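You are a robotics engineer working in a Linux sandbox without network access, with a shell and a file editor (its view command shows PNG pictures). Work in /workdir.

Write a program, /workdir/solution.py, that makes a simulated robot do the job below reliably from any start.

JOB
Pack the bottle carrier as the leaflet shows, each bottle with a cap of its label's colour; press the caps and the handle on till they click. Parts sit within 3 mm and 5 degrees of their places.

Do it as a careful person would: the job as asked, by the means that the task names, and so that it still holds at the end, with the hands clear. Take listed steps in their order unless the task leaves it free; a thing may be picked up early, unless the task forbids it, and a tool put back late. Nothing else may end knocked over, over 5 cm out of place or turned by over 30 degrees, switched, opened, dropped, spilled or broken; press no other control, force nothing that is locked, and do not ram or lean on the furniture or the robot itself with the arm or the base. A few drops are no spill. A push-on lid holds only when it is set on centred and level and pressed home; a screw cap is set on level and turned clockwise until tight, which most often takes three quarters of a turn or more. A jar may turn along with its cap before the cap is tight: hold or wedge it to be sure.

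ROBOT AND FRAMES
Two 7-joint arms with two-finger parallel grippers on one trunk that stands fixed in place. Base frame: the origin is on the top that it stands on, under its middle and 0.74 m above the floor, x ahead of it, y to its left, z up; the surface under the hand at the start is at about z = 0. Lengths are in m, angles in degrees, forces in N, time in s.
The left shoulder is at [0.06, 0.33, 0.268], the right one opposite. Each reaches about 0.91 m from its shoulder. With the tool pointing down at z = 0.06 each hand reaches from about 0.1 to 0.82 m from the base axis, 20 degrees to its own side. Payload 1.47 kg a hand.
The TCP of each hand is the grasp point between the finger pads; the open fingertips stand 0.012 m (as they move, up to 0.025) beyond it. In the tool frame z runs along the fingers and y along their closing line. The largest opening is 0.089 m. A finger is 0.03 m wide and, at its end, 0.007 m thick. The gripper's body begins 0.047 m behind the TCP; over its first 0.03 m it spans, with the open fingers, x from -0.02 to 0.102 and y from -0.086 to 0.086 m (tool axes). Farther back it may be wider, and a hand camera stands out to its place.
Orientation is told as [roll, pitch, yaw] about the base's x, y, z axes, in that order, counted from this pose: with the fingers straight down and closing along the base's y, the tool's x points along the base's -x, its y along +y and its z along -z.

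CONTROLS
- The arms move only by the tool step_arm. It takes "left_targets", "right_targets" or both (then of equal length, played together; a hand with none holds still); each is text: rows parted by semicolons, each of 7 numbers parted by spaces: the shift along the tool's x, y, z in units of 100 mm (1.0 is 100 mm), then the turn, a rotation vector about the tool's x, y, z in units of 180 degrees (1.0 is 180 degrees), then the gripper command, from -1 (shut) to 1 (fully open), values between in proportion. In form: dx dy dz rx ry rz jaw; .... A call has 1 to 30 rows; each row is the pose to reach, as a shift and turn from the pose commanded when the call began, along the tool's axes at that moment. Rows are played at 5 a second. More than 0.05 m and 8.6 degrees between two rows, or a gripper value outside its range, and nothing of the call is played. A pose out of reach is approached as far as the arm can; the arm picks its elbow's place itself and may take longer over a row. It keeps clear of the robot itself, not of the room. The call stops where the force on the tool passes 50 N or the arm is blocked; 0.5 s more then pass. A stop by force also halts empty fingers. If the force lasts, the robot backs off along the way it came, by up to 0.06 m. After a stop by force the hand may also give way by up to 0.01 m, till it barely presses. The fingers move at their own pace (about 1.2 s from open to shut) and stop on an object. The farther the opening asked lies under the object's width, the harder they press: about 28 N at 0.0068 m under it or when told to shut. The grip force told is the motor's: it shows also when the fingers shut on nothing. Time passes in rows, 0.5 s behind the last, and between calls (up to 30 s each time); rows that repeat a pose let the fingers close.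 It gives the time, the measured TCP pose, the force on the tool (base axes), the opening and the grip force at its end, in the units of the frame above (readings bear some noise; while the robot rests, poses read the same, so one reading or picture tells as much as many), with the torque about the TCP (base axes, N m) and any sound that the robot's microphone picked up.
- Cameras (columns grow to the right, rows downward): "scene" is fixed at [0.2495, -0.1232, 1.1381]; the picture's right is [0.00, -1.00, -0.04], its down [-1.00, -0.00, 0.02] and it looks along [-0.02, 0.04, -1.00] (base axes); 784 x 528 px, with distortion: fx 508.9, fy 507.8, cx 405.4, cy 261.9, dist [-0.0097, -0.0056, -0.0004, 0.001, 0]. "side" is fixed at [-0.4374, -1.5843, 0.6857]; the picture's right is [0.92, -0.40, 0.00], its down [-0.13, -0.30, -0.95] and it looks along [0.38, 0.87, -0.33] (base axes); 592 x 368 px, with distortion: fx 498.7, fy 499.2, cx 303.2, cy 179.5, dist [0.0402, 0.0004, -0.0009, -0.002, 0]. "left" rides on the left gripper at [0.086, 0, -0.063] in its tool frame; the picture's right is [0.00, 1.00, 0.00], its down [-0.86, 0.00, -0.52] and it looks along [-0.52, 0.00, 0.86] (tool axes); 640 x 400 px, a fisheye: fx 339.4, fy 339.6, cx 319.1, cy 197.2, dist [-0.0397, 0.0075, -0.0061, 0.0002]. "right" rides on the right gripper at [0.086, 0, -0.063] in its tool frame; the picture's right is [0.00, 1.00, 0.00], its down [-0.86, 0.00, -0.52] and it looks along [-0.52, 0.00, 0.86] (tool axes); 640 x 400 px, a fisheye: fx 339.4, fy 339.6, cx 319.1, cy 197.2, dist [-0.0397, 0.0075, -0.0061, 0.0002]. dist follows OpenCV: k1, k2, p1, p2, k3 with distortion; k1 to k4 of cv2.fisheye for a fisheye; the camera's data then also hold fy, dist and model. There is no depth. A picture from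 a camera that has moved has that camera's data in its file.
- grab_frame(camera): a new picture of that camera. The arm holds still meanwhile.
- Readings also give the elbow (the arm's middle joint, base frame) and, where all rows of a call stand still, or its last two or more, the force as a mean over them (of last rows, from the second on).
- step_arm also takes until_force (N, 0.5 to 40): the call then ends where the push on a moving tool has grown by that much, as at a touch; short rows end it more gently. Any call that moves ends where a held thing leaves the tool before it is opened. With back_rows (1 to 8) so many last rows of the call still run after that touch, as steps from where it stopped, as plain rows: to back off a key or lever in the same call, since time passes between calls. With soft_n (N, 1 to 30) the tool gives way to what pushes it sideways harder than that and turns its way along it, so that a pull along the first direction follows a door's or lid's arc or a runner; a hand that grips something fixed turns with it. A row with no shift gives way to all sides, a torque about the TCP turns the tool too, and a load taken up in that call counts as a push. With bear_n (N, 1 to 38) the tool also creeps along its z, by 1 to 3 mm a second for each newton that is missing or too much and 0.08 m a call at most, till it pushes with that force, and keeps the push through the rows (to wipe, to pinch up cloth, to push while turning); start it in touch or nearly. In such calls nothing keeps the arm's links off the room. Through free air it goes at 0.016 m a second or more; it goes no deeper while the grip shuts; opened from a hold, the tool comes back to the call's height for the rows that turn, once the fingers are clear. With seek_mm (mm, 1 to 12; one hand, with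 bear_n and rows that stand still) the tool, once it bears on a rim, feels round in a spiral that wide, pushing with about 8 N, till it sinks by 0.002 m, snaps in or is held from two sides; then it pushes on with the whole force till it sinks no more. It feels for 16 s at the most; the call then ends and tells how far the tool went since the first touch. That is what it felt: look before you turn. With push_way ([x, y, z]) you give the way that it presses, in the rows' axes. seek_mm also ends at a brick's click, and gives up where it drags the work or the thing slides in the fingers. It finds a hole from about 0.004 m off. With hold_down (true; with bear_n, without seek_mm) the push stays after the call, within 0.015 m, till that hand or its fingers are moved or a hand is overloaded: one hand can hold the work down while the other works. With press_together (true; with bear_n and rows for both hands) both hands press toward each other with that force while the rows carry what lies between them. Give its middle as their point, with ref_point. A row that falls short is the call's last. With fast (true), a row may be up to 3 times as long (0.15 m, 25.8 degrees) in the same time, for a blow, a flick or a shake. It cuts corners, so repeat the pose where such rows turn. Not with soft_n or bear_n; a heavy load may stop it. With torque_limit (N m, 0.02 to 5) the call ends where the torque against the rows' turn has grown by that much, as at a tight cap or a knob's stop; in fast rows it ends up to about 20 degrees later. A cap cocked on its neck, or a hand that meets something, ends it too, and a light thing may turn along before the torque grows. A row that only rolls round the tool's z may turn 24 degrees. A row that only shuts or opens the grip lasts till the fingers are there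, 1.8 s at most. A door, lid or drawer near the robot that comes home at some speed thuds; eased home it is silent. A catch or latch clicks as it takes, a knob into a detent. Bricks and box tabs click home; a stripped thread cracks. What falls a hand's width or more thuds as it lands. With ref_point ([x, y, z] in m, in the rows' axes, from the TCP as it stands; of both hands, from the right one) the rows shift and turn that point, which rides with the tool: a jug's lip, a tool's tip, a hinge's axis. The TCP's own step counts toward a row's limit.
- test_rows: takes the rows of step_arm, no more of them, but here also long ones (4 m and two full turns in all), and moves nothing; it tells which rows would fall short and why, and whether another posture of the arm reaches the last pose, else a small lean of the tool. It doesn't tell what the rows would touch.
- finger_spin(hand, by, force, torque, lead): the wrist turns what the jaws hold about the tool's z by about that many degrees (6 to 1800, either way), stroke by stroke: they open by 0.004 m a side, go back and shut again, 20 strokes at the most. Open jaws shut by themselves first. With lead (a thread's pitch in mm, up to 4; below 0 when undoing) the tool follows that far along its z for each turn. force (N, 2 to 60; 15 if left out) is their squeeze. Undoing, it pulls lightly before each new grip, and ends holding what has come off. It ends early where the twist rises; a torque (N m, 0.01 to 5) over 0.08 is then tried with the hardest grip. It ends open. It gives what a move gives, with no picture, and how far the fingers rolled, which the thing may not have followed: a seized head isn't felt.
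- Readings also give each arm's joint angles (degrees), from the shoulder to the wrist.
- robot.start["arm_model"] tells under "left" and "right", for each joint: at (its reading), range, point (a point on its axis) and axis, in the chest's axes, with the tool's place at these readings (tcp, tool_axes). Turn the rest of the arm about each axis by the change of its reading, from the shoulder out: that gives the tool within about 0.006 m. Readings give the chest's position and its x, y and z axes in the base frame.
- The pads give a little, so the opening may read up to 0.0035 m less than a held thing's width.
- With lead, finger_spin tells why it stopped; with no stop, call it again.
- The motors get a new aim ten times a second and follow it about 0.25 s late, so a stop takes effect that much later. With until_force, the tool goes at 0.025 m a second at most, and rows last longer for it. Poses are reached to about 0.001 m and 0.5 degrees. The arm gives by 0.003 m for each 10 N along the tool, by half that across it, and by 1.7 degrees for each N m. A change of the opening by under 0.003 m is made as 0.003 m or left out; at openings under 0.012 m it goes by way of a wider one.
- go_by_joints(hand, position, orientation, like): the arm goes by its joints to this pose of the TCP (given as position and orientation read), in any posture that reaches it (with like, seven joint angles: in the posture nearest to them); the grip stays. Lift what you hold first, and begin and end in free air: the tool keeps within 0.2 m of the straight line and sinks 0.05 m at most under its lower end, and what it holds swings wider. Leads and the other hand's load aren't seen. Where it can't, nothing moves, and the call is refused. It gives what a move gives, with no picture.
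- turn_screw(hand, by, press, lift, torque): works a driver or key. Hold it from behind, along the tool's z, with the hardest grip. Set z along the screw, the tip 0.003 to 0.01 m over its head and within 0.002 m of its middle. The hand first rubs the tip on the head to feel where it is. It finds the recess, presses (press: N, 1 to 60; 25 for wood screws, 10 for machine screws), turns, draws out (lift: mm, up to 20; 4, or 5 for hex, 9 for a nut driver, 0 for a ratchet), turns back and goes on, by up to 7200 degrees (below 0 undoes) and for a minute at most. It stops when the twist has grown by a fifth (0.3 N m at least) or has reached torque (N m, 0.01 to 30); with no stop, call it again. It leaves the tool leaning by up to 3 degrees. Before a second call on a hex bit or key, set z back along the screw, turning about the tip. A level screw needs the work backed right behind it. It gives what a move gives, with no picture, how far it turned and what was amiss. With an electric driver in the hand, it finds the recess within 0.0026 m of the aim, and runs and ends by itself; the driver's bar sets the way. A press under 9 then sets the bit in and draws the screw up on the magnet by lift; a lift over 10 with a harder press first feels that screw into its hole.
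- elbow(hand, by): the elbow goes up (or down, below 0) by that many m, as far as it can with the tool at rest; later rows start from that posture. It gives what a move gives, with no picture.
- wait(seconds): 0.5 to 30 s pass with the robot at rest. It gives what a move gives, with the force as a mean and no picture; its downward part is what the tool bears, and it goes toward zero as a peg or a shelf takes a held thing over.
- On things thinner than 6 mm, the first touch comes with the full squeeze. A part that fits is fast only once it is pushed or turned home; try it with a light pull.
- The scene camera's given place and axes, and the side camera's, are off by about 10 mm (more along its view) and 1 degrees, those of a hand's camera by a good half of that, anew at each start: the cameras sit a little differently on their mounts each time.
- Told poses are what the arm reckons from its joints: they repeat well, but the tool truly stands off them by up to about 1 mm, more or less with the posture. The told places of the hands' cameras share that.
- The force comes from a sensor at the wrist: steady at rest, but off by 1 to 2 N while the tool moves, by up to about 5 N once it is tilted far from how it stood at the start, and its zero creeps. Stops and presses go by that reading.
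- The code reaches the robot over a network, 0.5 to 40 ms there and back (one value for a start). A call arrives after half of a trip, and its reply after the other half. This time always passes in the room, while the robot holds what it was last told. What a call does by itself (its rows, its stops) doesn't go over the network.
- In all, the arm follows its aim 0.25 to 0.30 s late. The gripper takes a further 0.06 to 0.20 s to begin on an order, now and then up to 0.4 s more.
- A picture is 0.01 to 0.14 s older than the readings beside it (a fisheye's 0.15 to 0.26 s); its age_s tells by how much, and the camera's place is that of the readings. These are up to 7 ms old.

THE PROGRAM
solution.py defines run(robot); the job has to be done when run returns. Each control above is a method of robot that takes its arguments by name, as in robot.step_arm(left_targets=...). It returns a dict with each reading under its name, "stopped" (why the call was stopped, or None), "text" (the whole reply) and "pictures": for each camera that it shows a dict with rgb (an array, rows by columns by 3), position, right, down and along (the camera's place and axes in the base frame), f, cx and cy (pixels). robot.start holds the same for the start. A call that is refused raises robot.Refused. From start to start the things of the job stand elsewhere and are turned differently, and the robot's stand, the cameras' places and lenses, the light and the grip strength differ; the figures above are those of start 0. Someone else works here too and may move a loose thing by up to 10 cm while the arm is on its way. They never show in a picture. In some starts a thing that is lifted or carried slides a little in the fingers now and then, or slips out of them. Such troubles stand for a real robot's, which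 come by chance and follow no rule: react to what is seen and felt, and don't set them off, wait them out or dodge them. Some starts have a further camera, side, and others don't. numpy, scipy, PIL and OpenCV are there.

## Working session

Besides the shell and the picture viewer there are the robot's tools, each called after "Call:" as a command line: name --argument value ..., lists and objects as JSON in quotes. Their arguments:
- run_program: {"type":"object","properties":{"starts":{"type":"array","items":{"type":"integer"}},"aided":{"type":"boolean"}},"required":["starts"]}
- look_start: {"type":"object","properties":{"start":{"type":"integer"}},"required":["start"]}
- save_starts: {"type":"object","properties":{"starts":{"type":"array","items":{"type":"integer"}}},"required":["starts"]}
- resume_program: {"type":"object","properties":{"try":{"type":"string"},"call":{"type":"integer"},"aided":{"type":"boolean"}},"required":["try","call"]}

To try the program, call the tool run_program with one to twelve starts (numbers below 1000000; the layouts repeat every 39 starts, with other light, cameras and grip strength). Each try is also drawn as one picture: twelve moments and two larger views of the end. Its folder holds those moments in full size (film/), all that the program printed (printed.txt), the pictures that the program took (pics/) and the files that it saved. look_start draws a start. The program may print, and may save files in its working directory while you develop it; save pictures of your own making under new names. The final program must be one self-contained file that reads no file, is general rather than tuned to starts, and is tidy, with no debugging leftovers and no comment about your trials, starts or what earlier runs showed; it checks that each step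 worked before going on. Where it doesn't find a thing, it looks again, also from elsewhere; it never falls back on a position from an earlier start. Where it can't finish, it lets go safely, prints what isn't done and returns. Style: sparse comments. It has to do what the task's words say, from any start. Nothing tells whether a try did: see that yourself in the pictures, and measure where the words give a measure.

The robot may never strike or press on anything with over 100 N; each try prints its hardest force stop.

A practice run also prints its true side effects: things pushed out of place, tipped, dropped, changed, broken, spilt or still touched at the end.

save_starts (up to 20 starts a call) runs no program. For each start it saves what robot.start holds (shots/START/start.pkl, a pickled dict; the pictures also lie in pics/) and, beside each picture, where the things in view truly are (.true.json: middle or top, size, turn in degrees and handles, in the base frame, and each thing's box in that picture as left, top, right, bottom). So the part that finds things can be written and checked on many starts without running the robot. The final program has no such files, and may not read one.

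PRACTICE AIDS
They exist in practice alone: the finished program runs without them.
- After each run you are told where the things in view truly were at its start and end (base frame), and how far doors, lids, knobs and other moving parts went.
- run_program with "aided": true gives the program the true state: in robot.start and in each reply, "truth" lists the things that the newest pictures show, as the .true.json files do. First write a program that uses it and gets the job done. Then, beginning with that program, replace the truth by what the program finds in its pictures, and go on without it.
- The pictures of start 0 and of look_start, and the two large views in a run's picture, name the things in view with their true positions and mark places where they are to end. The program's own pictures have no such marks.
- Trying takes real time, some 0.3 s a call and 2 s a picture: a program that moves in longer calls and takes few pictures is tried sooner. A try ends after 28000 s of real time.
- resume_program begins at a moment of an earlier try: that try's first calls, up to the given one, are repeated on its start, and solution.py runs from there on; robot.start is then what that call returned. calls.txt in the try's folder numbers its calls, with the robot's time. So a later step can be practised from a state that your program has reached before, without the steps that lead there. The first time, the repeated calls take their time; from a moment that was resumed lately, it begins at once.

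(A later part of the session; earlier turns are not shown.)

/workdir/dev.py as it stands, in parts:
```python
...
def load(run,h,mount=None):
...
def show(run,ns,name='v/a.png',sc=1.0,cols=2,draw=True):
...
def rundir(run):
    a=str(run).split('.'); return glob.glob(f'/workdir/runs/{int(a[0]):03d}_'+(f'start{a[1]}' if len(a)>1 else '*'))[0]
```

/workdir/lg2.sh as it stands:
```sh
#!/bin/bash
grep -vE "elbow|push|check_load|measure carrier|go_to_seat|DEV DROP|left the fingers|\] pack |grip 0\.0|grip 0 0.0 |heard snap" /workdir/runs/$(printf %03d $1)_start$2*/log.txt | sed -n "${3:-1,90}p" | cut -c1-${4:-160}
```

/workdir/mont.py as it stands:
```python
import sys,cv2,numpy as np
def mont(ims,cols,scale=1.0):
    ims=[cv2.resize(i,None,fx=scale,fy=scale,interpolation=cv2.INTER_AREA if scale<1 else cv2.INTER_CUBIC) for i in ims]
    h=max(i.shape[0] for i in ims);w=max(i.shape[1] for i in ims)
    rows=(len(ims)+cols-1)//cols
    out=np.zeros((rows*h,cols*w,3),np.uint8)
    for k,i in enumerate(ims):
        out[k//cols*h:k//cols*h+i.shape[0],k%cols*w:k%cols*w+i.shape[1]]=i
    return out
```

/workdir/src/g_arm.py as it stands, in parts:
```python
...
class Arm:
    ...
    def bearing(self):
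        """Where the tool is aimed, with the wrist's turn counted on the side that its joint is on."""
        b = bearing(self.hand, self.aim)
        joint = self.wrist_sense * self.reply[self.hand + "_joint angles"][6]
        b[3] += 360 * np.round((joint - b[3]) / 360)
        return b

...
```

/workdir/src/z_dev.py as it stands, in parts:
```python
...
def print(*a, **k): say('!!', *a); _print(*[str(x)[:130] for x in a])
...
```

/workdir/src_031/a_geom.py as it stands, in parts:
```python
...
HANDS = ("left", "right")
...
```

```bash
cd /workdir; ./lg2.sh 36 "" 7,110
```

```text
[59 t373 p7] go_over ===== green bottle right gbot(108,-8) direct [  0.33  81.55   0.13 -81.49  -0.  ]
[63 t383 p8] measure green bottle [ 0.02 -0.17  0.64  0.   -0.01 -0.  ]
[66 t387 p8] grip 0 0.0188 28.3
[98 t430 p11] go_over ===== green bottle left gbot^(424,198) INDIRECT [  0.44  -3.45   0.03  59.1  -30.  ]
[103 t441 p11] grip 0 0.0188 27.8
[111 t463 p11] set_down gbot(535,35) [  0.55 -31.89   0.33   1.89  60.  ]
[116 t468 p12] see left ~gbot^(568,17)43
[139 t500 p13] go_over ===== green bottle right gbot^(567,16) INDIRECT [  0.57  46.06   0.03 103.1  -30.  ]
[144 t511 p13] grip 0 0.0188 27.9
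[151 t530 p13] set_down gbot(535,70) [ 0.61 39.68  0.33 20.32 60.1 ]
[177 t559 p14] go_over ===== green bottle left gbot(536,71) direct [  0.54 -28.56   0.13 -16.4    0.  ]
[181 t570 p15] measure green bottle [ 0.11 -0.47  0.42  0.   -0.   -0.  ]
[184 t574 p15] grip 0 0.0188 27.8
[188 t577 p15]    test_rows left hand would fall short: row 9, 10, 11 (row 9: joint 1 at its end (1 is at the shoulder); short by 0.024 m and 0.0 degrees; anoth
[191 t578 p15]    test_rows left hand would fall short: row 6, 7, 8, 9, 10, 11 (row 6: joint 1 at its end (1 is at the shoulder); short by 0.022 m and 2.0 degre
[194 t580 p15]    test_rows left hand would fall short: row 9, 10, 11 (row 9: joint 1 at its end (1 is at the shoulder); short by 0.035 m and 2.0 degrees; anoth
[195 t580 p15]    test_rows left hand would fall short: row 9, 10, 11 (row 9: joint 1 at its end (1 is at the shoulder); short by 0.024 m and 1.0 degrees; anoth
[198 t582 p15]    test_rows left hand would fall short: row 6, 7, 8, 9, 10, 11 (row 6: joint 1 at its end (1 is at the shoulder); short by 0.024 m and 3.0 degre
[201 t584 p15]    test_rows left hand would fall short: row 9, 10, 11 (row 9: joint 1 at its end (1 is at the shoulder); short by 0.024 m and 2.0 degrees; anoth
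[201 t584 p15] !! green bottle: the green bottle cannot be brought to its seat
[202 t585 p15] grip 0 0.0188 27.7
[203 t585 p15]    test_rows left hand would fall short: row 9, 10, 11 (row 9: joint 1 at its end (1 is at the shoulder); short by 0.024 m and 0.0 degrees; anoth
[206 t586 p15]    test_rows left hand would fall short: row 6, 7, 8, 9, 10, 11 (row 6: joint 1 at its end (1 is at the shoulder); short by 0.022 m and 2.0 degre
[209 t588 p15]    test_rows left hand would fall short: row 9, 10, 11 (row 9: joint 1 at its end (1 is at the shoulder); short by 0.035 m and 2.0 degrees; anoth
[210 t588 p15]    test_rows left hand would fall short: row 9, 10, 11 (row 9: joint 1 at its end (1 is at the shoulder); short by 0.024 m and 1.0 degrees; anoth
[213 t590 p15]    test_rows left hand would fall short: row 6, 7, 8, 9, 10, 11 (row 6: joint 1 at its end (1 is at the shoulder); short by 0.024 m and 3.0 degre
[216 t591 p15]    test_rows left hand would fall short: row 9, 10, 11 (row 9: joint 1 at its end (1 is at the shoulder); short by 0.024 m and 2.0 degrees; anoth
[216 t591 p15] !! green bottle: the green bottle cannot be brought to its seat
[217 t592 p15] grip 0 0.0188 28.0
[218 t592 p15]    test_rows left hand would fall short: row 9, 10, 11 (row 9: joint 1 at its end (1 is at the shoulder); short by 0.024 m and 0.0 degrees; anoth
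[221 t594 p15]    test_rows left hand would fall short: row 6, 7, 8, 9, 10, 11 (row 6: joint 1 at its end (1 is at the shoulder); short by 0.022 m and 2.0 degre
[224 t595 p15]    test_rows left hand would fall short: row 9, 10, 11 (row 9: joint 1 at its end (1 is at the shoulder); short by 0.035 m and 2.0 degrees; anoth
[225 t595 p15]    test_rows left hand would fall short: row 9, 10, 11 (row 9: joint 1 at its end (1 is at the shoulder); short by 0.024 m and 1.0 degrees; anoth
[228 t598 p15]    test_rows left hand would fall short: row 6, 7, 8, 9, 10, 11 (row 6: joint 1 at its end (1 is at the shoulder); short by 0.024 m and 3.0 degre
[231 t599 p15]    test_rows left hand would fall short: row 9, 10, 11 (row 9: joint 1 at its end (1 is at the shoulder); short by 0.024 m and 2.0 degrees; anoth
[231 t599 p15] !! green bottle: the green bottle cannot be brought to its seat
[232 t600 p15] grip 0 0.0188 28.3
[238 t614 p15] set_down gbot(500,105) [  0.5  -27.09   0.33  -2.91   0.2 ]
[260 t638 p16] go_over ===== green bottle right gbot(502,103) direct [ 0.62 44.46  0.13  0.72 10.  ]
[264 t648 p17] measure green bottle [-0.05  0.06  0.4  -0.   -0.01 -0.  ]
[267 t652 p17] grip 0 0.0188 28.4
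[285 t677 p20] go_over ===== red bottle right rbot(371,27) direct [ 0.47 48.98  0.13 -3.97  0.  ]
[289 t686 p21] measure red bottle [-0.15  0.13  0.83 -0.   -0.01 -0.  ]
[292 t690 p21] grip 0 0.0188 27.7
[296 t694 p21]    heard thud
[299 t700 p21] !! red bottle: it fell
[321 t724 p22] see left +rbot^(452,164)
[344 t748 p23] go_over ===== red bottle right rbot(306,8) direct [ 0.42 53.9   0.13  6.16  0.  ]
[348 t758 p24] measure red bottle [-0.44  0.38  0.44 -0.   -0.01 -0.  ]
[351 t761 p24] grip 0 0.0188 27.6
[382 t804 p27] go_over ===== red bottle left rbot^(452,164) INDIRECT [  0.51 -11.21   0.03  42.36 -30.  ]
[387 t816 p27] grip 0 0.0188 27.8
[397 t837 p27] set_down rbot(500,35) [  0.52 -33.93   0.33   3.93  59.8 ]
[422 t866 p28] go_over ===== red bottle right rbot(499,34) direct [ 0.57 39.65  0.13  5.35  0.  ]
[426 t875 p29] measure red bottle [-0.36 -0.05  0.54 -0.   -0.01 -0.  ]
[429 t878 p29] grip 0 0.0188 27.8
[451 t911 p32] go_over ===== blue bottle right bbot(77,-187) direct [  0.15  83.48   0.13   6.53 -10.  ]
[455 t920 p33] measure blue bottle [-0.4   0.03  0.21  0.   -0.01  0.  ]
[458 t924 p33] grip 0 0.0188 28.1
[462 t932 p33]    heard thud
[465 t937 p33] !! blue bottle: it fell
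[469 t940 p34] see right +bbot^(320,154)
[470 t940 p34]    test_rows right hand would fall short: row 27, 28, 29, 30 (row 27: the arm would meet the robot's body; short by 0.06 m and 0.0 degrees; anoth
[474 t950 p35] go_over ===== blue bottle right bbot(39,95) direct [ 0.43 92.81  0.13 87.19  0.  ]
[478 t959 p36] measure blue bottle [-0.11  0.02  0.55 -0.   -0.01  0.  ]
[481 t962 p36] grip 0 0.0188 28.6
[510 t1007 p39] go_over ===== blue bottle left bbot^(319,154) INDIRECT [  0.35 -12.4    0.03  64.76 -30.  ]
[515 t1019 p39] grip 0 0.0192 28.0
[523 t1039 p39] set_down bbot(465,35) [  0.49 -36.24   0.33   6.24  59.6 ]
[550 t1068 p40] go_over ===== blue bottle right bbot(462,31) direct [ 0.54 41.9   0.13  3.11  0.  ]
[554 t1078 p41] measure blue bottle [-0.11  0.    0.52 -0.   -0.01 -0.  ]
[557 t1082 p41] grip 0 0.0188 27.6
[578 t1113 p44] go_over ===== green cap right gcap(176,-683) direct [  0.37 -71.75   0.03  -2.59  -0.  ]
[582 t1122 p45] measure green cap [-0.91 -0.04 -0.95  0.    0.    0.  ]
[585 t1126 p45] grip 0 0.024 28.0
[590 t1131 p45]    heard thud
[593 t1136 p45] !! green cap: it fell
[597 t1139 p46] see right +gcap(210,-649) ~rcap^(193,-473)16
[601 t1143 p47] go_over ===== green cap right gcap(210,-648) direct [  0.35 -64.74   0.03   4.76  -0.  ]
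[605 t1152 p48] measure green cap [-0.37  0.19 -1.25  0.    0.    0.  ]
[608 t1156 p48] grip 0 0.0236 28.0
[621 t1171 p50] measure green bottle [-0.36  0.19 -0.   -0.   -0.    0.  ]
[633 t1190 p50]    height 2.3
[638 t1198 p51] see right ~rcap(190,-461)18
[638 t1198 p51] go_over ===== green cap right gcap(140,-420) direct [  0.13 -47.91   0.04   2.88 -30.  ]
[642 t1208 p52] measure green cap [-1.31 -0.4  -0.18 -0.    0.    0.  ]
[645 t1212 p52] grip 0 0.0236 27.9
[649 t1217 p52]    heard thud
[652 t1222 p52] !! green cap: it fell
[656 t1225 p53] see right +gcap^(423,-504)
[664 t1236 p54] go_over ===== green cap right gcap^(423,-503) INDIRECT [   0.42  -24.63    0.02 -158.51    0.  ]
[670 t1249 p54] grip 0 0.0236 28.6
[681 t1275 p54] set_down gcap^(477,42) [  0.54  42.12   0.23 -12.12  -0.3 ]
[712 t1312 p55] go_over ===== green cap left gcap^(476,43) INDIRECT [   0.49  -37.4     0.03 -112.49  -30.  ]
[718 t1326 p55] grip 0 0.024 28.3
[725 t1348 p55] set_down gcap(465,35) [  0.48 -36.29   0.23   6.29  60.9 ]
[746 t1374 p56] see right ~gcap^^(464,34)27
[753 t1381 p57] go_over ===== green cap right gcap^^(463,34) INDIRECT [  0.53  43.58   0.03 -58.51  60.  ]
[759 t1393 p57] grip 0 0.0228 27.9
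[766 t1412 p57] set_down gcap^(409,70) [  0.53  48.94   0.23 -48.94 -30.1 ]
[773 t1419 p58] go_over ===== green cap right gcap^(409,68) INDIRECT [  0.51  51.31   0.03 -54.19  60.  ]
[779 t1432 p58] grip 0 0.024 27.5
[787 t1452 p58] set_down gcap(395,70) [  0.53  48.9    0.23 -48.9  -30.1 ]
[791 t1456 p59] go_over ===== green cap right gcap(395,71) direct [ 0.52 50.12  0.03 -5.   -0.  ]
```

```bash
cd /workdir; ./lg2.sh 36 "" 111,200 150 | grep -vE "measure|test_rows|grip 0 0.02[34]"
```

```text
[795 t1466 p60] !! green cap: the green cap is not where it was
[800 t1470 p61] see right +gcap(322,15) -gcap(395,71)
[804 t1474 p62] go_over ===== green cap right gcap(322,15) direct [ 0.43 52.84  0.03  7.31 -0.  ]
[833 t1517 p65]    height 2.4
[838 t1524 p66] go_over ===== red cap right rcap(266,-540) direct [  0.29 -45.56   0.03   0.49   0.  ]
[849 t1543 p67]    heard thud
[852 t1548 p67] !! red cap: it fell
[856 t1551 p68] see right +rcap^^(259,-560)
[860 t1556 p69] go_over ===== red cap right rcap(190,-460) direct [  0.19 -45.19   0.03   0.18 -20.  ]
[890 t1604 p72]    height 2.1
[899 t1616 p73] go_over ===== red cap right rcap^^(259,-560) INDIRECT [  0.29 -51.69   0.03  51.71  60.  ]
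[905 t1628 p73] grip 0 0.0228 28.1
[913 t1642 p73]    heard thud
[916 t1647 p73] !! red cap: it fell
[937 t1672 p75] see None +rcap^(488,393)
[955 t1693 p76] see right ~rcap^(452,387)37
[979 t1722 p76] !! red cap: the right hand fell short
[997 t1736 p77] go_over ===== red cap left rcap^(452,387) INDIRECT [  0.42   9.82   0.03  24.68 -30.  ]
[1014 t1772 p77] set_down rcap(465,35) [  0.48 -36.29   0.23   6.29  59.9 ]
[1039 t1798 p78] see right ~rcap^^(464,34)27
[1071 t1828 p79] go_over ===== red cap left rcap^^(464,35) INDIRECT [  0.48 -36.32   0.03   6.3   60.  ]
[1085 t1861 p79] set_down rcap^(479,35) [  0.51 -35.23   0.23  35.23 -30.3 ]
[1093 t1869 p80] go_over ===== red cap left rcap^(479,35) INDIRECT [  0.49 -37.12   0.03  37.18  60.  ]
[1106 t1900 p80] set_down rcap(465,35) [  0.51 -35.13   0.23  35.13 -30.  ]
[1130 t1926 p81] go_over ===== red cap right rcap(464,35) direct [ 0.54 42.07  0.03  2.88 10.  ]
[1160 t1970 p84]    height 2.2
[1165 t1976 p85] go_over ===== blue cap right bcap(435,-309) direct [ 0.38  3.25  0.03 56.69  0.  ]
[1179 t1999 p86]    heard thud, thud
[1182 t2004 p86] !! blue cap: it fell
[1205 t2021 p87] see None +bcap^(363,258)
[1210 t2028 p88] go_over ===== blue cap right bcap(202,-360) direct [  0.15 -12.1    0.03  -3.02 -20.  ]
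[1250 t2082 p92] see left ~bcap^^(352,279)28
[1275 t2114 p93] go_over ===== blue cap right bcap^^(353,278) INDIRECT [ 0.66 64.42  0.03 -4.41 60.  ]
[1299 t2151 p93] set_down bcap^^(465,70) [  0.56  45.75   0.23 -45.75  59.72]
[1306 t2159 p94] go_over ===== blue cap right bcap^^(466,69) INDIRECT [  0.56  45.71   0.03 -45.71  60.  ]
```

```bash
cd /workdir && ./lg2.sh 36 "" 201,300 150 | grep -vE "test_rows|grip 0 0.02[34]" | head -60; ls runs/036_start22/s*.pkl | tail -3
```

```text
[1319 t2190 p94] set_down bcap^(409,70) [  0.53  49.03   0.23 -49.03 -29.8 ]
[1326 t2198 p95] go_over ===== blue cap right bcap^(409,75) INDIRECT [  0.52  51.76   0.03 -53.05  60.  ]
[1339 t2228 p95] set_down bcap(395,70) [  0.53  48.86   0.23 -48.86 -29.7 ]
[1343 t2233 p96] go_over ===== blue cap right bcap(396,70) direct [ 0.52 49.98  0.03 -4.99 -0.  ]
[1347 t2242 p97] measure blue cap [-0.73 -0.12 -0.46 -0.    0.   -0.  ]
[1360 t2257 p99] measure blue bottle [-1.02 -1.13  0.03  0.   -0.   -0.  ]
[1373 t2280 p99]    height 2.5
[1377 t2284 p100] go_over ===== handle right han(382,-151) direct [  0.4   37.13   0.03  56.47 -10.  ]
[1381 t2294 p101] measure handle [-0.21 -0.16  0.15  0.   -0.02  0.  ]
[1388 t2303 p101]    heard thud
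[1391 t2308 p101] !! handle: it fell
[1475 t2391 p106] see left +han(210,511)
[1480 t2397 p107] go_over ===== handle left han(209,513) direct [  0.25  45.88   0.03 -45.96  -0.  ]
[1484 t2406 p108] measure handle [ 0.84  1.25 -0.01 -0.   -0.    0.04]
[1489 t2412 p108] !! handle: the fingers did not close on the handle
[1494 t2416 p109] go_over ===== handle left han(212,513) direct [  0.26  45.56   0.03 -45.62  -0.  ]
[1498 t2426 p110] measure handle [ 2.3   1.47 -0.01 -0.    0.    0.03]
[1502 t2431 p110] !! handle: the fingers did not close on the handle
[1507 t2435 p111] go_over ===== handle left han(214,513) direct [  0.26  45.26   0.03 -45.39   0.  ]
[1511 t2445 p112] measure handle [ 1.8   1.29 -0.01 -0.    0.    0.1 ]
[1515 t2450 p112] !! handle: the fingers did not close on the handle
[1520 t2454 p113] go_over ===== handle left han(216,513) direct [  0.26  44.9    0.03 -44.99   0.  ]
[1524 t2464 p114] measure handle [ 1.31  1.78 -0.01 -0.    0.    0.15]
[1528 t2469 p114] !! handle: the fingers did not close on the handle
[1533 t2472 p115] go_over ===== handle left han(218,514) direct [  0.26  44.69   0.03 -44.75   0.  ]
[1537 t2482 p116] measure handle [ 1.65  1.38 -0.01 -0.    0.    0.08]
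[1541 t2487 p116] !! handle: the fingers did not close on the handle
[1546 t2491 p117] go_over ===== handle left han(219,514) direct [  0.26  44.5    0.03 -44.57   0.  ]
[1550 t2501 p118] measure handle [ 1.74  1.22 -0.01 -0.    0.    0.07]
[1554 t2506 p118] !! handle: the fingers did not close on the handle
[1559 t2510 p119] go_over ===== handle left han(222,514) direct [  0.26  44.12   0.03 -44.17   0.  ]
[1563 t2520 p120] measure handle [ 2.07  0.96 -0.01 -0.    0.    0.04]
[1567 t2525 p120] !! handle: the fingers did not close on the handle
[1572 t2529 p121] go_over ===== handle left han(226,514) direct [  0.27  43.43   0.03 -43.47   0.  ]
[1576 t2539 p122] measure handle [ 2.46  1.09 -0.01 -0.    0.    0.08]
[1580 t2544 p122] !! handle: the fingers did not close on the handle
[1580 t2544 p122] !! Stopped: the handle could not be packed
[1583 t2548 p122] !! Not done: handle
[1583 t2548 p122] end cpu 120
runs/036_start22/state890.pkl
runs/036_start22/state915.pkl
runs/036_start22/state979.pkl
```

```bash
cd /workdir && grep -E "grip 0 " runs/036_start22/log.txt | tail -4; python -c "
from dev import *
show('36',[107,108,53,54,56,78],'v/a.png',1.0)"
```

```text
[1540 t2486 p116] grip 0 0.0 22.3
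[1553 t2505 p118] grip 0 0.0 22.3
[1566 t2524 p120] grip 0 0.0 22.7
[1579 t2542 p122] grip 0 0.0 22.8
```

View /workdir/v/a.png

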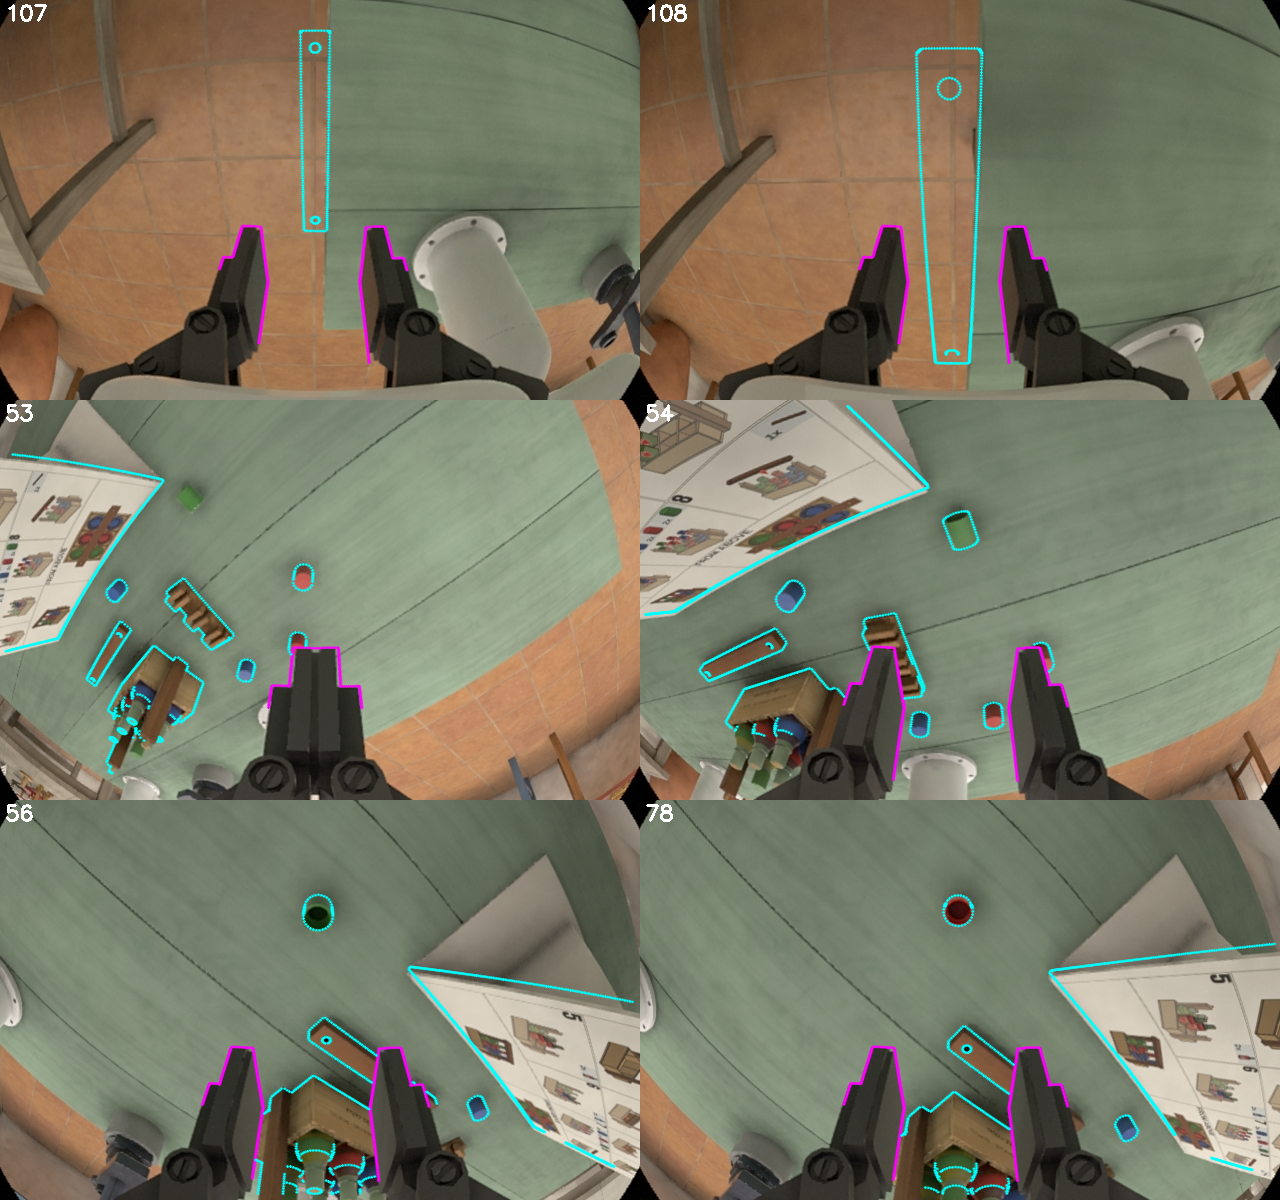

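```bash
cd /workdir && ls runs/036_start22/s10*.pkl; python -c "
from dev import *
show('36',[102,104],'v/a.png',1.0)"; grep -n -B3 -A8 "fell short" runs/036_start22/log.txt | cut -c1-230 | head -30
```

```text
runs/036_start22/s100.pkl
runs/036_start22/s101.pkl
runs/036_start22/s102.pkl
runs/036_start22/s104.pkl
runs/036_start22/s105.pkl
runs/036_start22/s106.pkl
runs/036_start22/s107.pkl
runs/036_start22/s108.pkl
runs/036_start22/s109.pkl
331-[973 t1717 p76]    elbow right 0.3 [0.1632, -0.36, 0.546]
332-[975 t1719 p76]    elbow right 0.3 [0.2478, -0.3669, 0.4961]
333-[977 t1720 p76]    elbow right 0.3 [0.2429, -0.3679, 0.5001]
334:[979 t1722 p76] !! red cap: the right hand fell short
335-[979 t1722 p76] pack red cap
336-[980 t1722 p76]    test_rows right hand would fall short: row 1, 2, 3, 4 (row 1: joint 1 at its end (1 is at the shoulder); short by 0.034 m and 3.0 degrees; another posture of th
337-[981 t1722 p76]    test_rows right hand would fall short: row 1, 2, 3 (row 1: joint 1 at its end (1 is at the shoulder); short by 0.01 m and 2.0 degrees; another posture of the ar
338-[982 t1722 p76]    test_rows right hand would fall short: row 1, 2, 3, 4, 5, 6, 7 (row 1: joint 1 at its end (1 is at the shoulder); short by 0.035 m and 5.0 degrees; another post
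339-[985 t1725 p76]    elbow right 0.3 [0.2042, -0.3582, 0.527]
340-[997 t1736 p77] go_over ===== red cap left rcap^(452,387) INDIRECT [  0.42   9.82   0.03  24.68 -30.  ]
341-[1003 t1749 p77] grip 0 0.024 27.8
342-[1009 t1759 p77]    elbow left 0.3 [0.0208, 0.2891, 0.5599]
```

View /workdir/v/a.png

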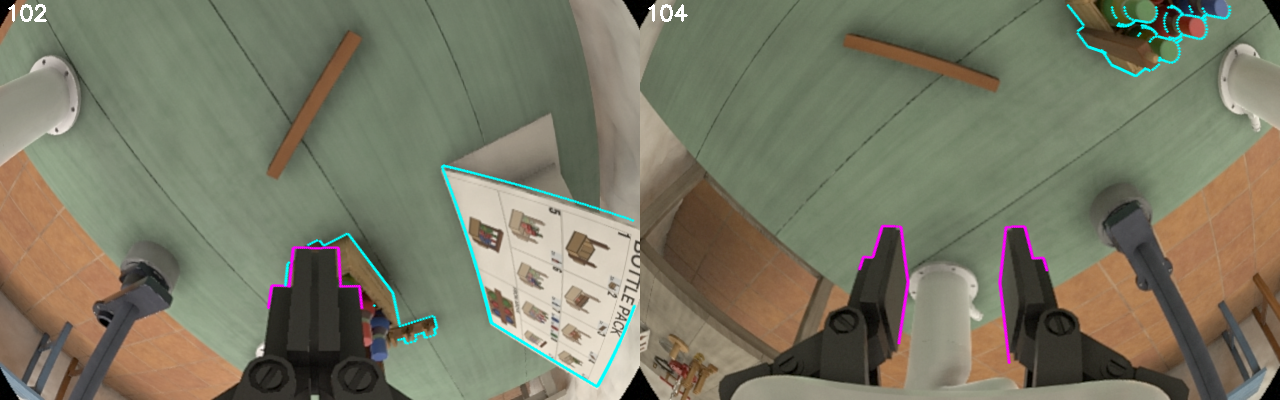

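```bash
cd /workdir && python -c "
from dev import *
st=pickle.load(open('shots/22/start.pkl','rb'))
for h in HANDS: print(h,st['arm_model'][h]['range'],st['arm_model'][h]['at'],st['arm_model'][h]['axis'][0])
import re
for run in ('36','32','33.24'):
  fs=sorted(glob.glob(rundir(run)+'/state*.pkl'),key=lambda f:int(re.findall(r'state(\d+)',f)[0]))
  for f in fs[:22 if run=='36' else 9]:
    s=pickle.load(open(f,'rb')); o=[]
    for h,a in s['arms'].items():
        r=a['reply']; o+=[h[0],bearing(h,a['aim']).round(2)[[0,1,3,4]],np.round(r[h+'_joint angles']).astype(int)]
    print(f[-12:-4],*o)
" | cut -c1-210
```

```text
left [[-175.0, 175.0], [-116.0, 118.0], [-175.0, 175.0], [-3.0, 181.0], [-175.0, 175.0], [-95.0, 178.0], [-175.0, 175.0]] [46.95, 7.26, 4.36, 94.06, -0.55, 78.69, -128.69] [0.0, 0.0, -1.0]
right [[-175.0, 175.0], [-116.0, 118.0], [-175.0, 175.0], [-3.0, 181.0], [-175.0, 175.0], [-95.0, 178.0], [-175.0, 175.0]] [-87.76, -15.15, -0.92, 121.56, -0.26, 73.58, 91.43] [0.0, 0.0, 1.0]
2/state5 l [ 0.4 70.   0.   0. ] [-33 -18 -31 110  -9  85   8] r [ 0.27 27.6   2.4   0.  ] [ 20 -43   6 151   4  72  -6]
/state22 l [ 0.4 70.   0.   0. ] [-33 -18 -31 110  -9  85   8] r [ 0.6  55.24  0.   20.  ] [ 33  11  24 109  -7  41   5]
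/state80 l [ 0.4 70.   0.   0. ] [-33 -18 -31 110  -9  85   8] r [ 0.27 46.38 16.67  0.14] [ 64 -43 -12 136  -8  86  -7]
state201 l [  0.54 -28.61 -16.35   0.  ] [ 159  -22 -117   84  -20   85   -3] r [  0.4 -50.    0.    0. ] [-50 -15   0 111   0  84   0]
state216 l [  0.54 -28.61 -16.35   0.  ] [ 159  -22 -117   84  -20   85   -3] r [  0.4 -50.    0.    0. ] [-50 -15   0 111   0  84   0]
state231 l [  0.54 -28.61 -16.35   0.  ] [ 159  -22 -117   84  -20   85   -3] r [  0.4 -50.    0.    0. ] [-49 -15  -1 111   0  84   1]
state281 l [ 0.4 70.   0.   0. ] [  77   17 -152  110    8   85   -7] r [ 0.3  39.44 53.55 11.14] [  3 -43  19 136  24  83 -77]
state298 l [ 0.4 70.   0.   0. ] [  77   17 -152  110    8   85   -7] r [ 0.59 52.55  0.   10.01] [  2  26  64  89 -27  70  17]
state365 l [ 0.4 70.   0.   0. ] [  77   17 -152  110    8   85   -7] r [ 0.24 37.94 70.23 -0.67] [ 31 -48   4 139   3  89 -74]
state444 l [ 0.4 70.   0.   0. ] [  76   17 -151  110    8   85   -7] r [  0.28  32.2  -29.07  -0.05] [ 14 -41  13 135   8  86  19]
state464 l [ 0.4 70.   0.   0. ] [  76   17 -151  110    8   85   -7] r [ 0.51 61.93  0.    5.01] [ 47   2  16 108  -1  64   1]
state497 l [ 0.4 70.   0.   0. ] [  76   17 -151  110    8   85   -7] r [ 0.21 27.54 95.63 -0.91] [ 40 -54  -7 141  -6  92 -87]
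state572 l [ 0.4 70.   0.   0. ] [  75   17 -151  110    8   85   -7] r [ 0.26 22.52 25.71 -0.02] [ 20 -44   1 137   1  87 -27]
state592 l [ 0.4 70.   0.   0. ] [  75   17 -151  110    8   85   -7] r [  0.32 -64.23   0.    15.  ] [-58 -41  -7 161  -6  45   5]
state633 l [ 0.4 70.   0.   0. ] [  75   17 -151  110    8   85   -7] r [ 0.27 46.5  -1.5   0.  ] [ 31 -44  13 151   9  72  -8]
state651 l [ 0.4 70.   0.   0. ] [  75   17 -151  110    8   85   -7] r [  0.36 -48.37   0.   -30.  ] [-18   7 -32 114   3  90  -3]
state795 l [ 0.4 70.   0.   0. ] [-54 -15 -13 110  -4  85   4] r [ 0.52 50.12 -5.   -0.  ] [ 24  25  27 115 -16  44  16]
state833 l [ 0.4 70.   0.   0. ] [-54 -15 -13 110  -4  85   4] r [ 0.31 40.11  4.89 -0.  ] [ 14 -36  22 145  14  70 -18]
state851 l [ 0.4 70.   0.   0. ] [-54 -15 -13 110  -4  85   4] r [  0.33 -54.87   0.    25.  ] [-47 -38 -13 173 -18  21  12]
state890 l [ 0.4 70.   0.   0. ] [-54 -15 -13 110  -4  85   4] r [ 0.24 37.9   7.1   0.  ] [ 21 -51  13 154  11  76 -18]
state915 l [ 0.4 70.   0.   0. ] [-54 -15 -13 110  -4  85   4] r [ 0.49 60.83  0.   70.  ] [   2  -18   61  149  171   31 -157]
state979 l [ 0.4 70.   0.   0. ] [-54 -15 -13 110  -4  85   4] r [  0.41 -56.07  -2.38   7.5 ] [-175  -36   90  102 -139  -74  145]
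/state86 l [ 0.4 70.   0.   0. ] [-33 -18 -31 110  -9  85   8] r [  0.48 -10.51 -49.49   0.  ] [ 12   0 -23 100   0  81  50]
state131 l [ 0.4 70.   0.   0. ] [-33 -18 -31 110  -9  85   8] r [ 0.25 32.71 -2.71  0.  ] [ 52 -49 -15 153 -12  75  15]
state174 l [ 0.4 70.   0.   0. ] [-33 -18 -31 110  -9  85   8] r [ 0.29 36.43 -6.43  0.  ] [ 54 -38 -14 148  -9  70  16]
state219 l [ 0.4 70.   0.   0. ] [-33 -18 -31 110  -9  85   8] r [ 0.27 27.6   2.4   0.  ] [ 20 -43   6 151   4  72  -6]
state244 l [ 0.4 70.   0.   0. ] [-33 -18 -31 110  -9  85   8] r [ 0.27 46.33 16.68  0.43] [ 30 -43  10 136   7  86 -25]
state270 l [ 0.4 70.   0.   0. ] [-33 -18 -31 110  -9  85   8] r [  0.31  40.38 -82.35   0.27] [ 41 -34   0 131   0  82  82]
state295 l [ 0.4 70.   0.   0. ] [-33 -18 -31 110  -9  85   8] r [ 0.24 37.63 70.54  0.36] [ 57 -50 -12 139  -9  90 -59]
state320 l [ 0.4 70.   0.   0. ] [-33 -18 -31 110  -9  85   8] r [  0.28  31.99 -28.86  -0.79] [ 37 -39  -4 134  -2  85  31]
state347 l [ 0.4 70.   0.   0. ] [-33 -18 -31 110  -9  85   8] r [  0.21  27.86  80.08 -10.33] [ 59 -52 -12 139 -18  98 -57]
/state76 l [ 0.4 70.   0.   0. ] [-30 -18 -33 111 -10  85  10] r [ 0.57 34.19 25.81  0.  ] [ 25  19  12  75  -4  86 -24]
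state121 l [ 0.4 70.   0.   0. ] [-30 -18 -33 111 -10  85  10] r [ 0.48 57.72  2.28  0.  ] [ 14   2  45 114  -2  65  -1]
state165 l [ 0.4 70.   0.   0. ] [-30 -18 -33 111 -10  85  10] r [  0.49  62.74 -17.74   0.  ] [ 15   5  49 111  -4  65  21]
state207 l [ 0.4 70.   0.   0. ] [-30 -18 -33 111 -10  85  10] r [ 0.51 57.51  2.49  0.  ] [ 19   9  41 107  -6  66   2]
state243 l [  0.33 -54.33  14.74   0.16] [ 23 -32  23 128  12  83   2] r [  0.4 -70.    0.    0. ] [-45 -16 -21 111  -6  84   5]
state271 l [  0.3  -46.47  51.98 -19.67] [ 13 -24  18 121  18  98  34] r [  0.4 -70.    0.    0. ] [-45 -16 -21 111  -6  84   5]
state297 l [  0.37 -48.75  24.63  -0.25] [ 20 -24  23 122  10  80  16] r [  0.4 -70.    0.    0. ] [-45 -16 -21 111  -6  84   5]
state325 l [  0.34 -41.99 -57.26   0.12] [ 32 -29   8 128   4  80 -61] r [  0.4 -70.    0.    0. ] [-45 -16 -21 111  -6  84   5]
state354 l [  0.41 -44.26  64.95  -0.06] [ 17 -16  23 116   6  79  59] r [  0.4 -70.    0.    0. ] [-45 -16 -21 111  -6  84   5]
```

```bash
cd /workdir && python -c "
from dev import *
import re
for d in sorted(glob.glob('runs/02[6-9]_*')+glob.glob('runs/03[0-3]_*')):
    Q=[]
    for f in glob.glob(d+'/state*.pkl'):
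        s=pickle.load(open(f,'rb'))
        for h,a in s['arms'].items(): Q.append(a['reply'][h+'_joint angles'])
    if Q: print(d[5:],np.abs(Q).max(0).round().astype(int), 'falls',open(d+'/log.txt').read().count('at its end'))
"
```

```text
028_start17 [ 76  32  17 143  10 120  38] falls 0
028_start33 [ 34  23  32 157  32  85 132] falls 5
029_start10 [ 96  35  40 132  21 120 118] falls 0
030_start16 [ 50  59  42 158  26  93  98] falls 0
031_start19 [ 54  32  64 145  25  85  92] falls 0
031_start20 [ 60  52  49 154  14  91 106] falls 0
031_start21 [ 58  45  44 155  15  95  55] falls 0
031_start22 [ 67  57  31 157  14 158  62] falls 0
031_start23 [ 52  36  36 147  22  87 117] falls 0
031_start24 [ 53  37  54 147  45  98  95] falls 0
031_start25 [ 76  36  66 136  31 159 102] falls 0
031_start26 [ 38  70  29 161  12 105  70] falls 0
032_start22 [ 59  57  44 157  18  98  82] falls 0
033_start20 [175  58 144 160  26 104  72] falls 0
033_start24 [ 45  32  49 168  18  98  61] falls 0
033_start25 [ 45  30  42 153  62  87 118] falls 0
033_start26 [ 41  69  34 169  15 105  85] falls 0
```

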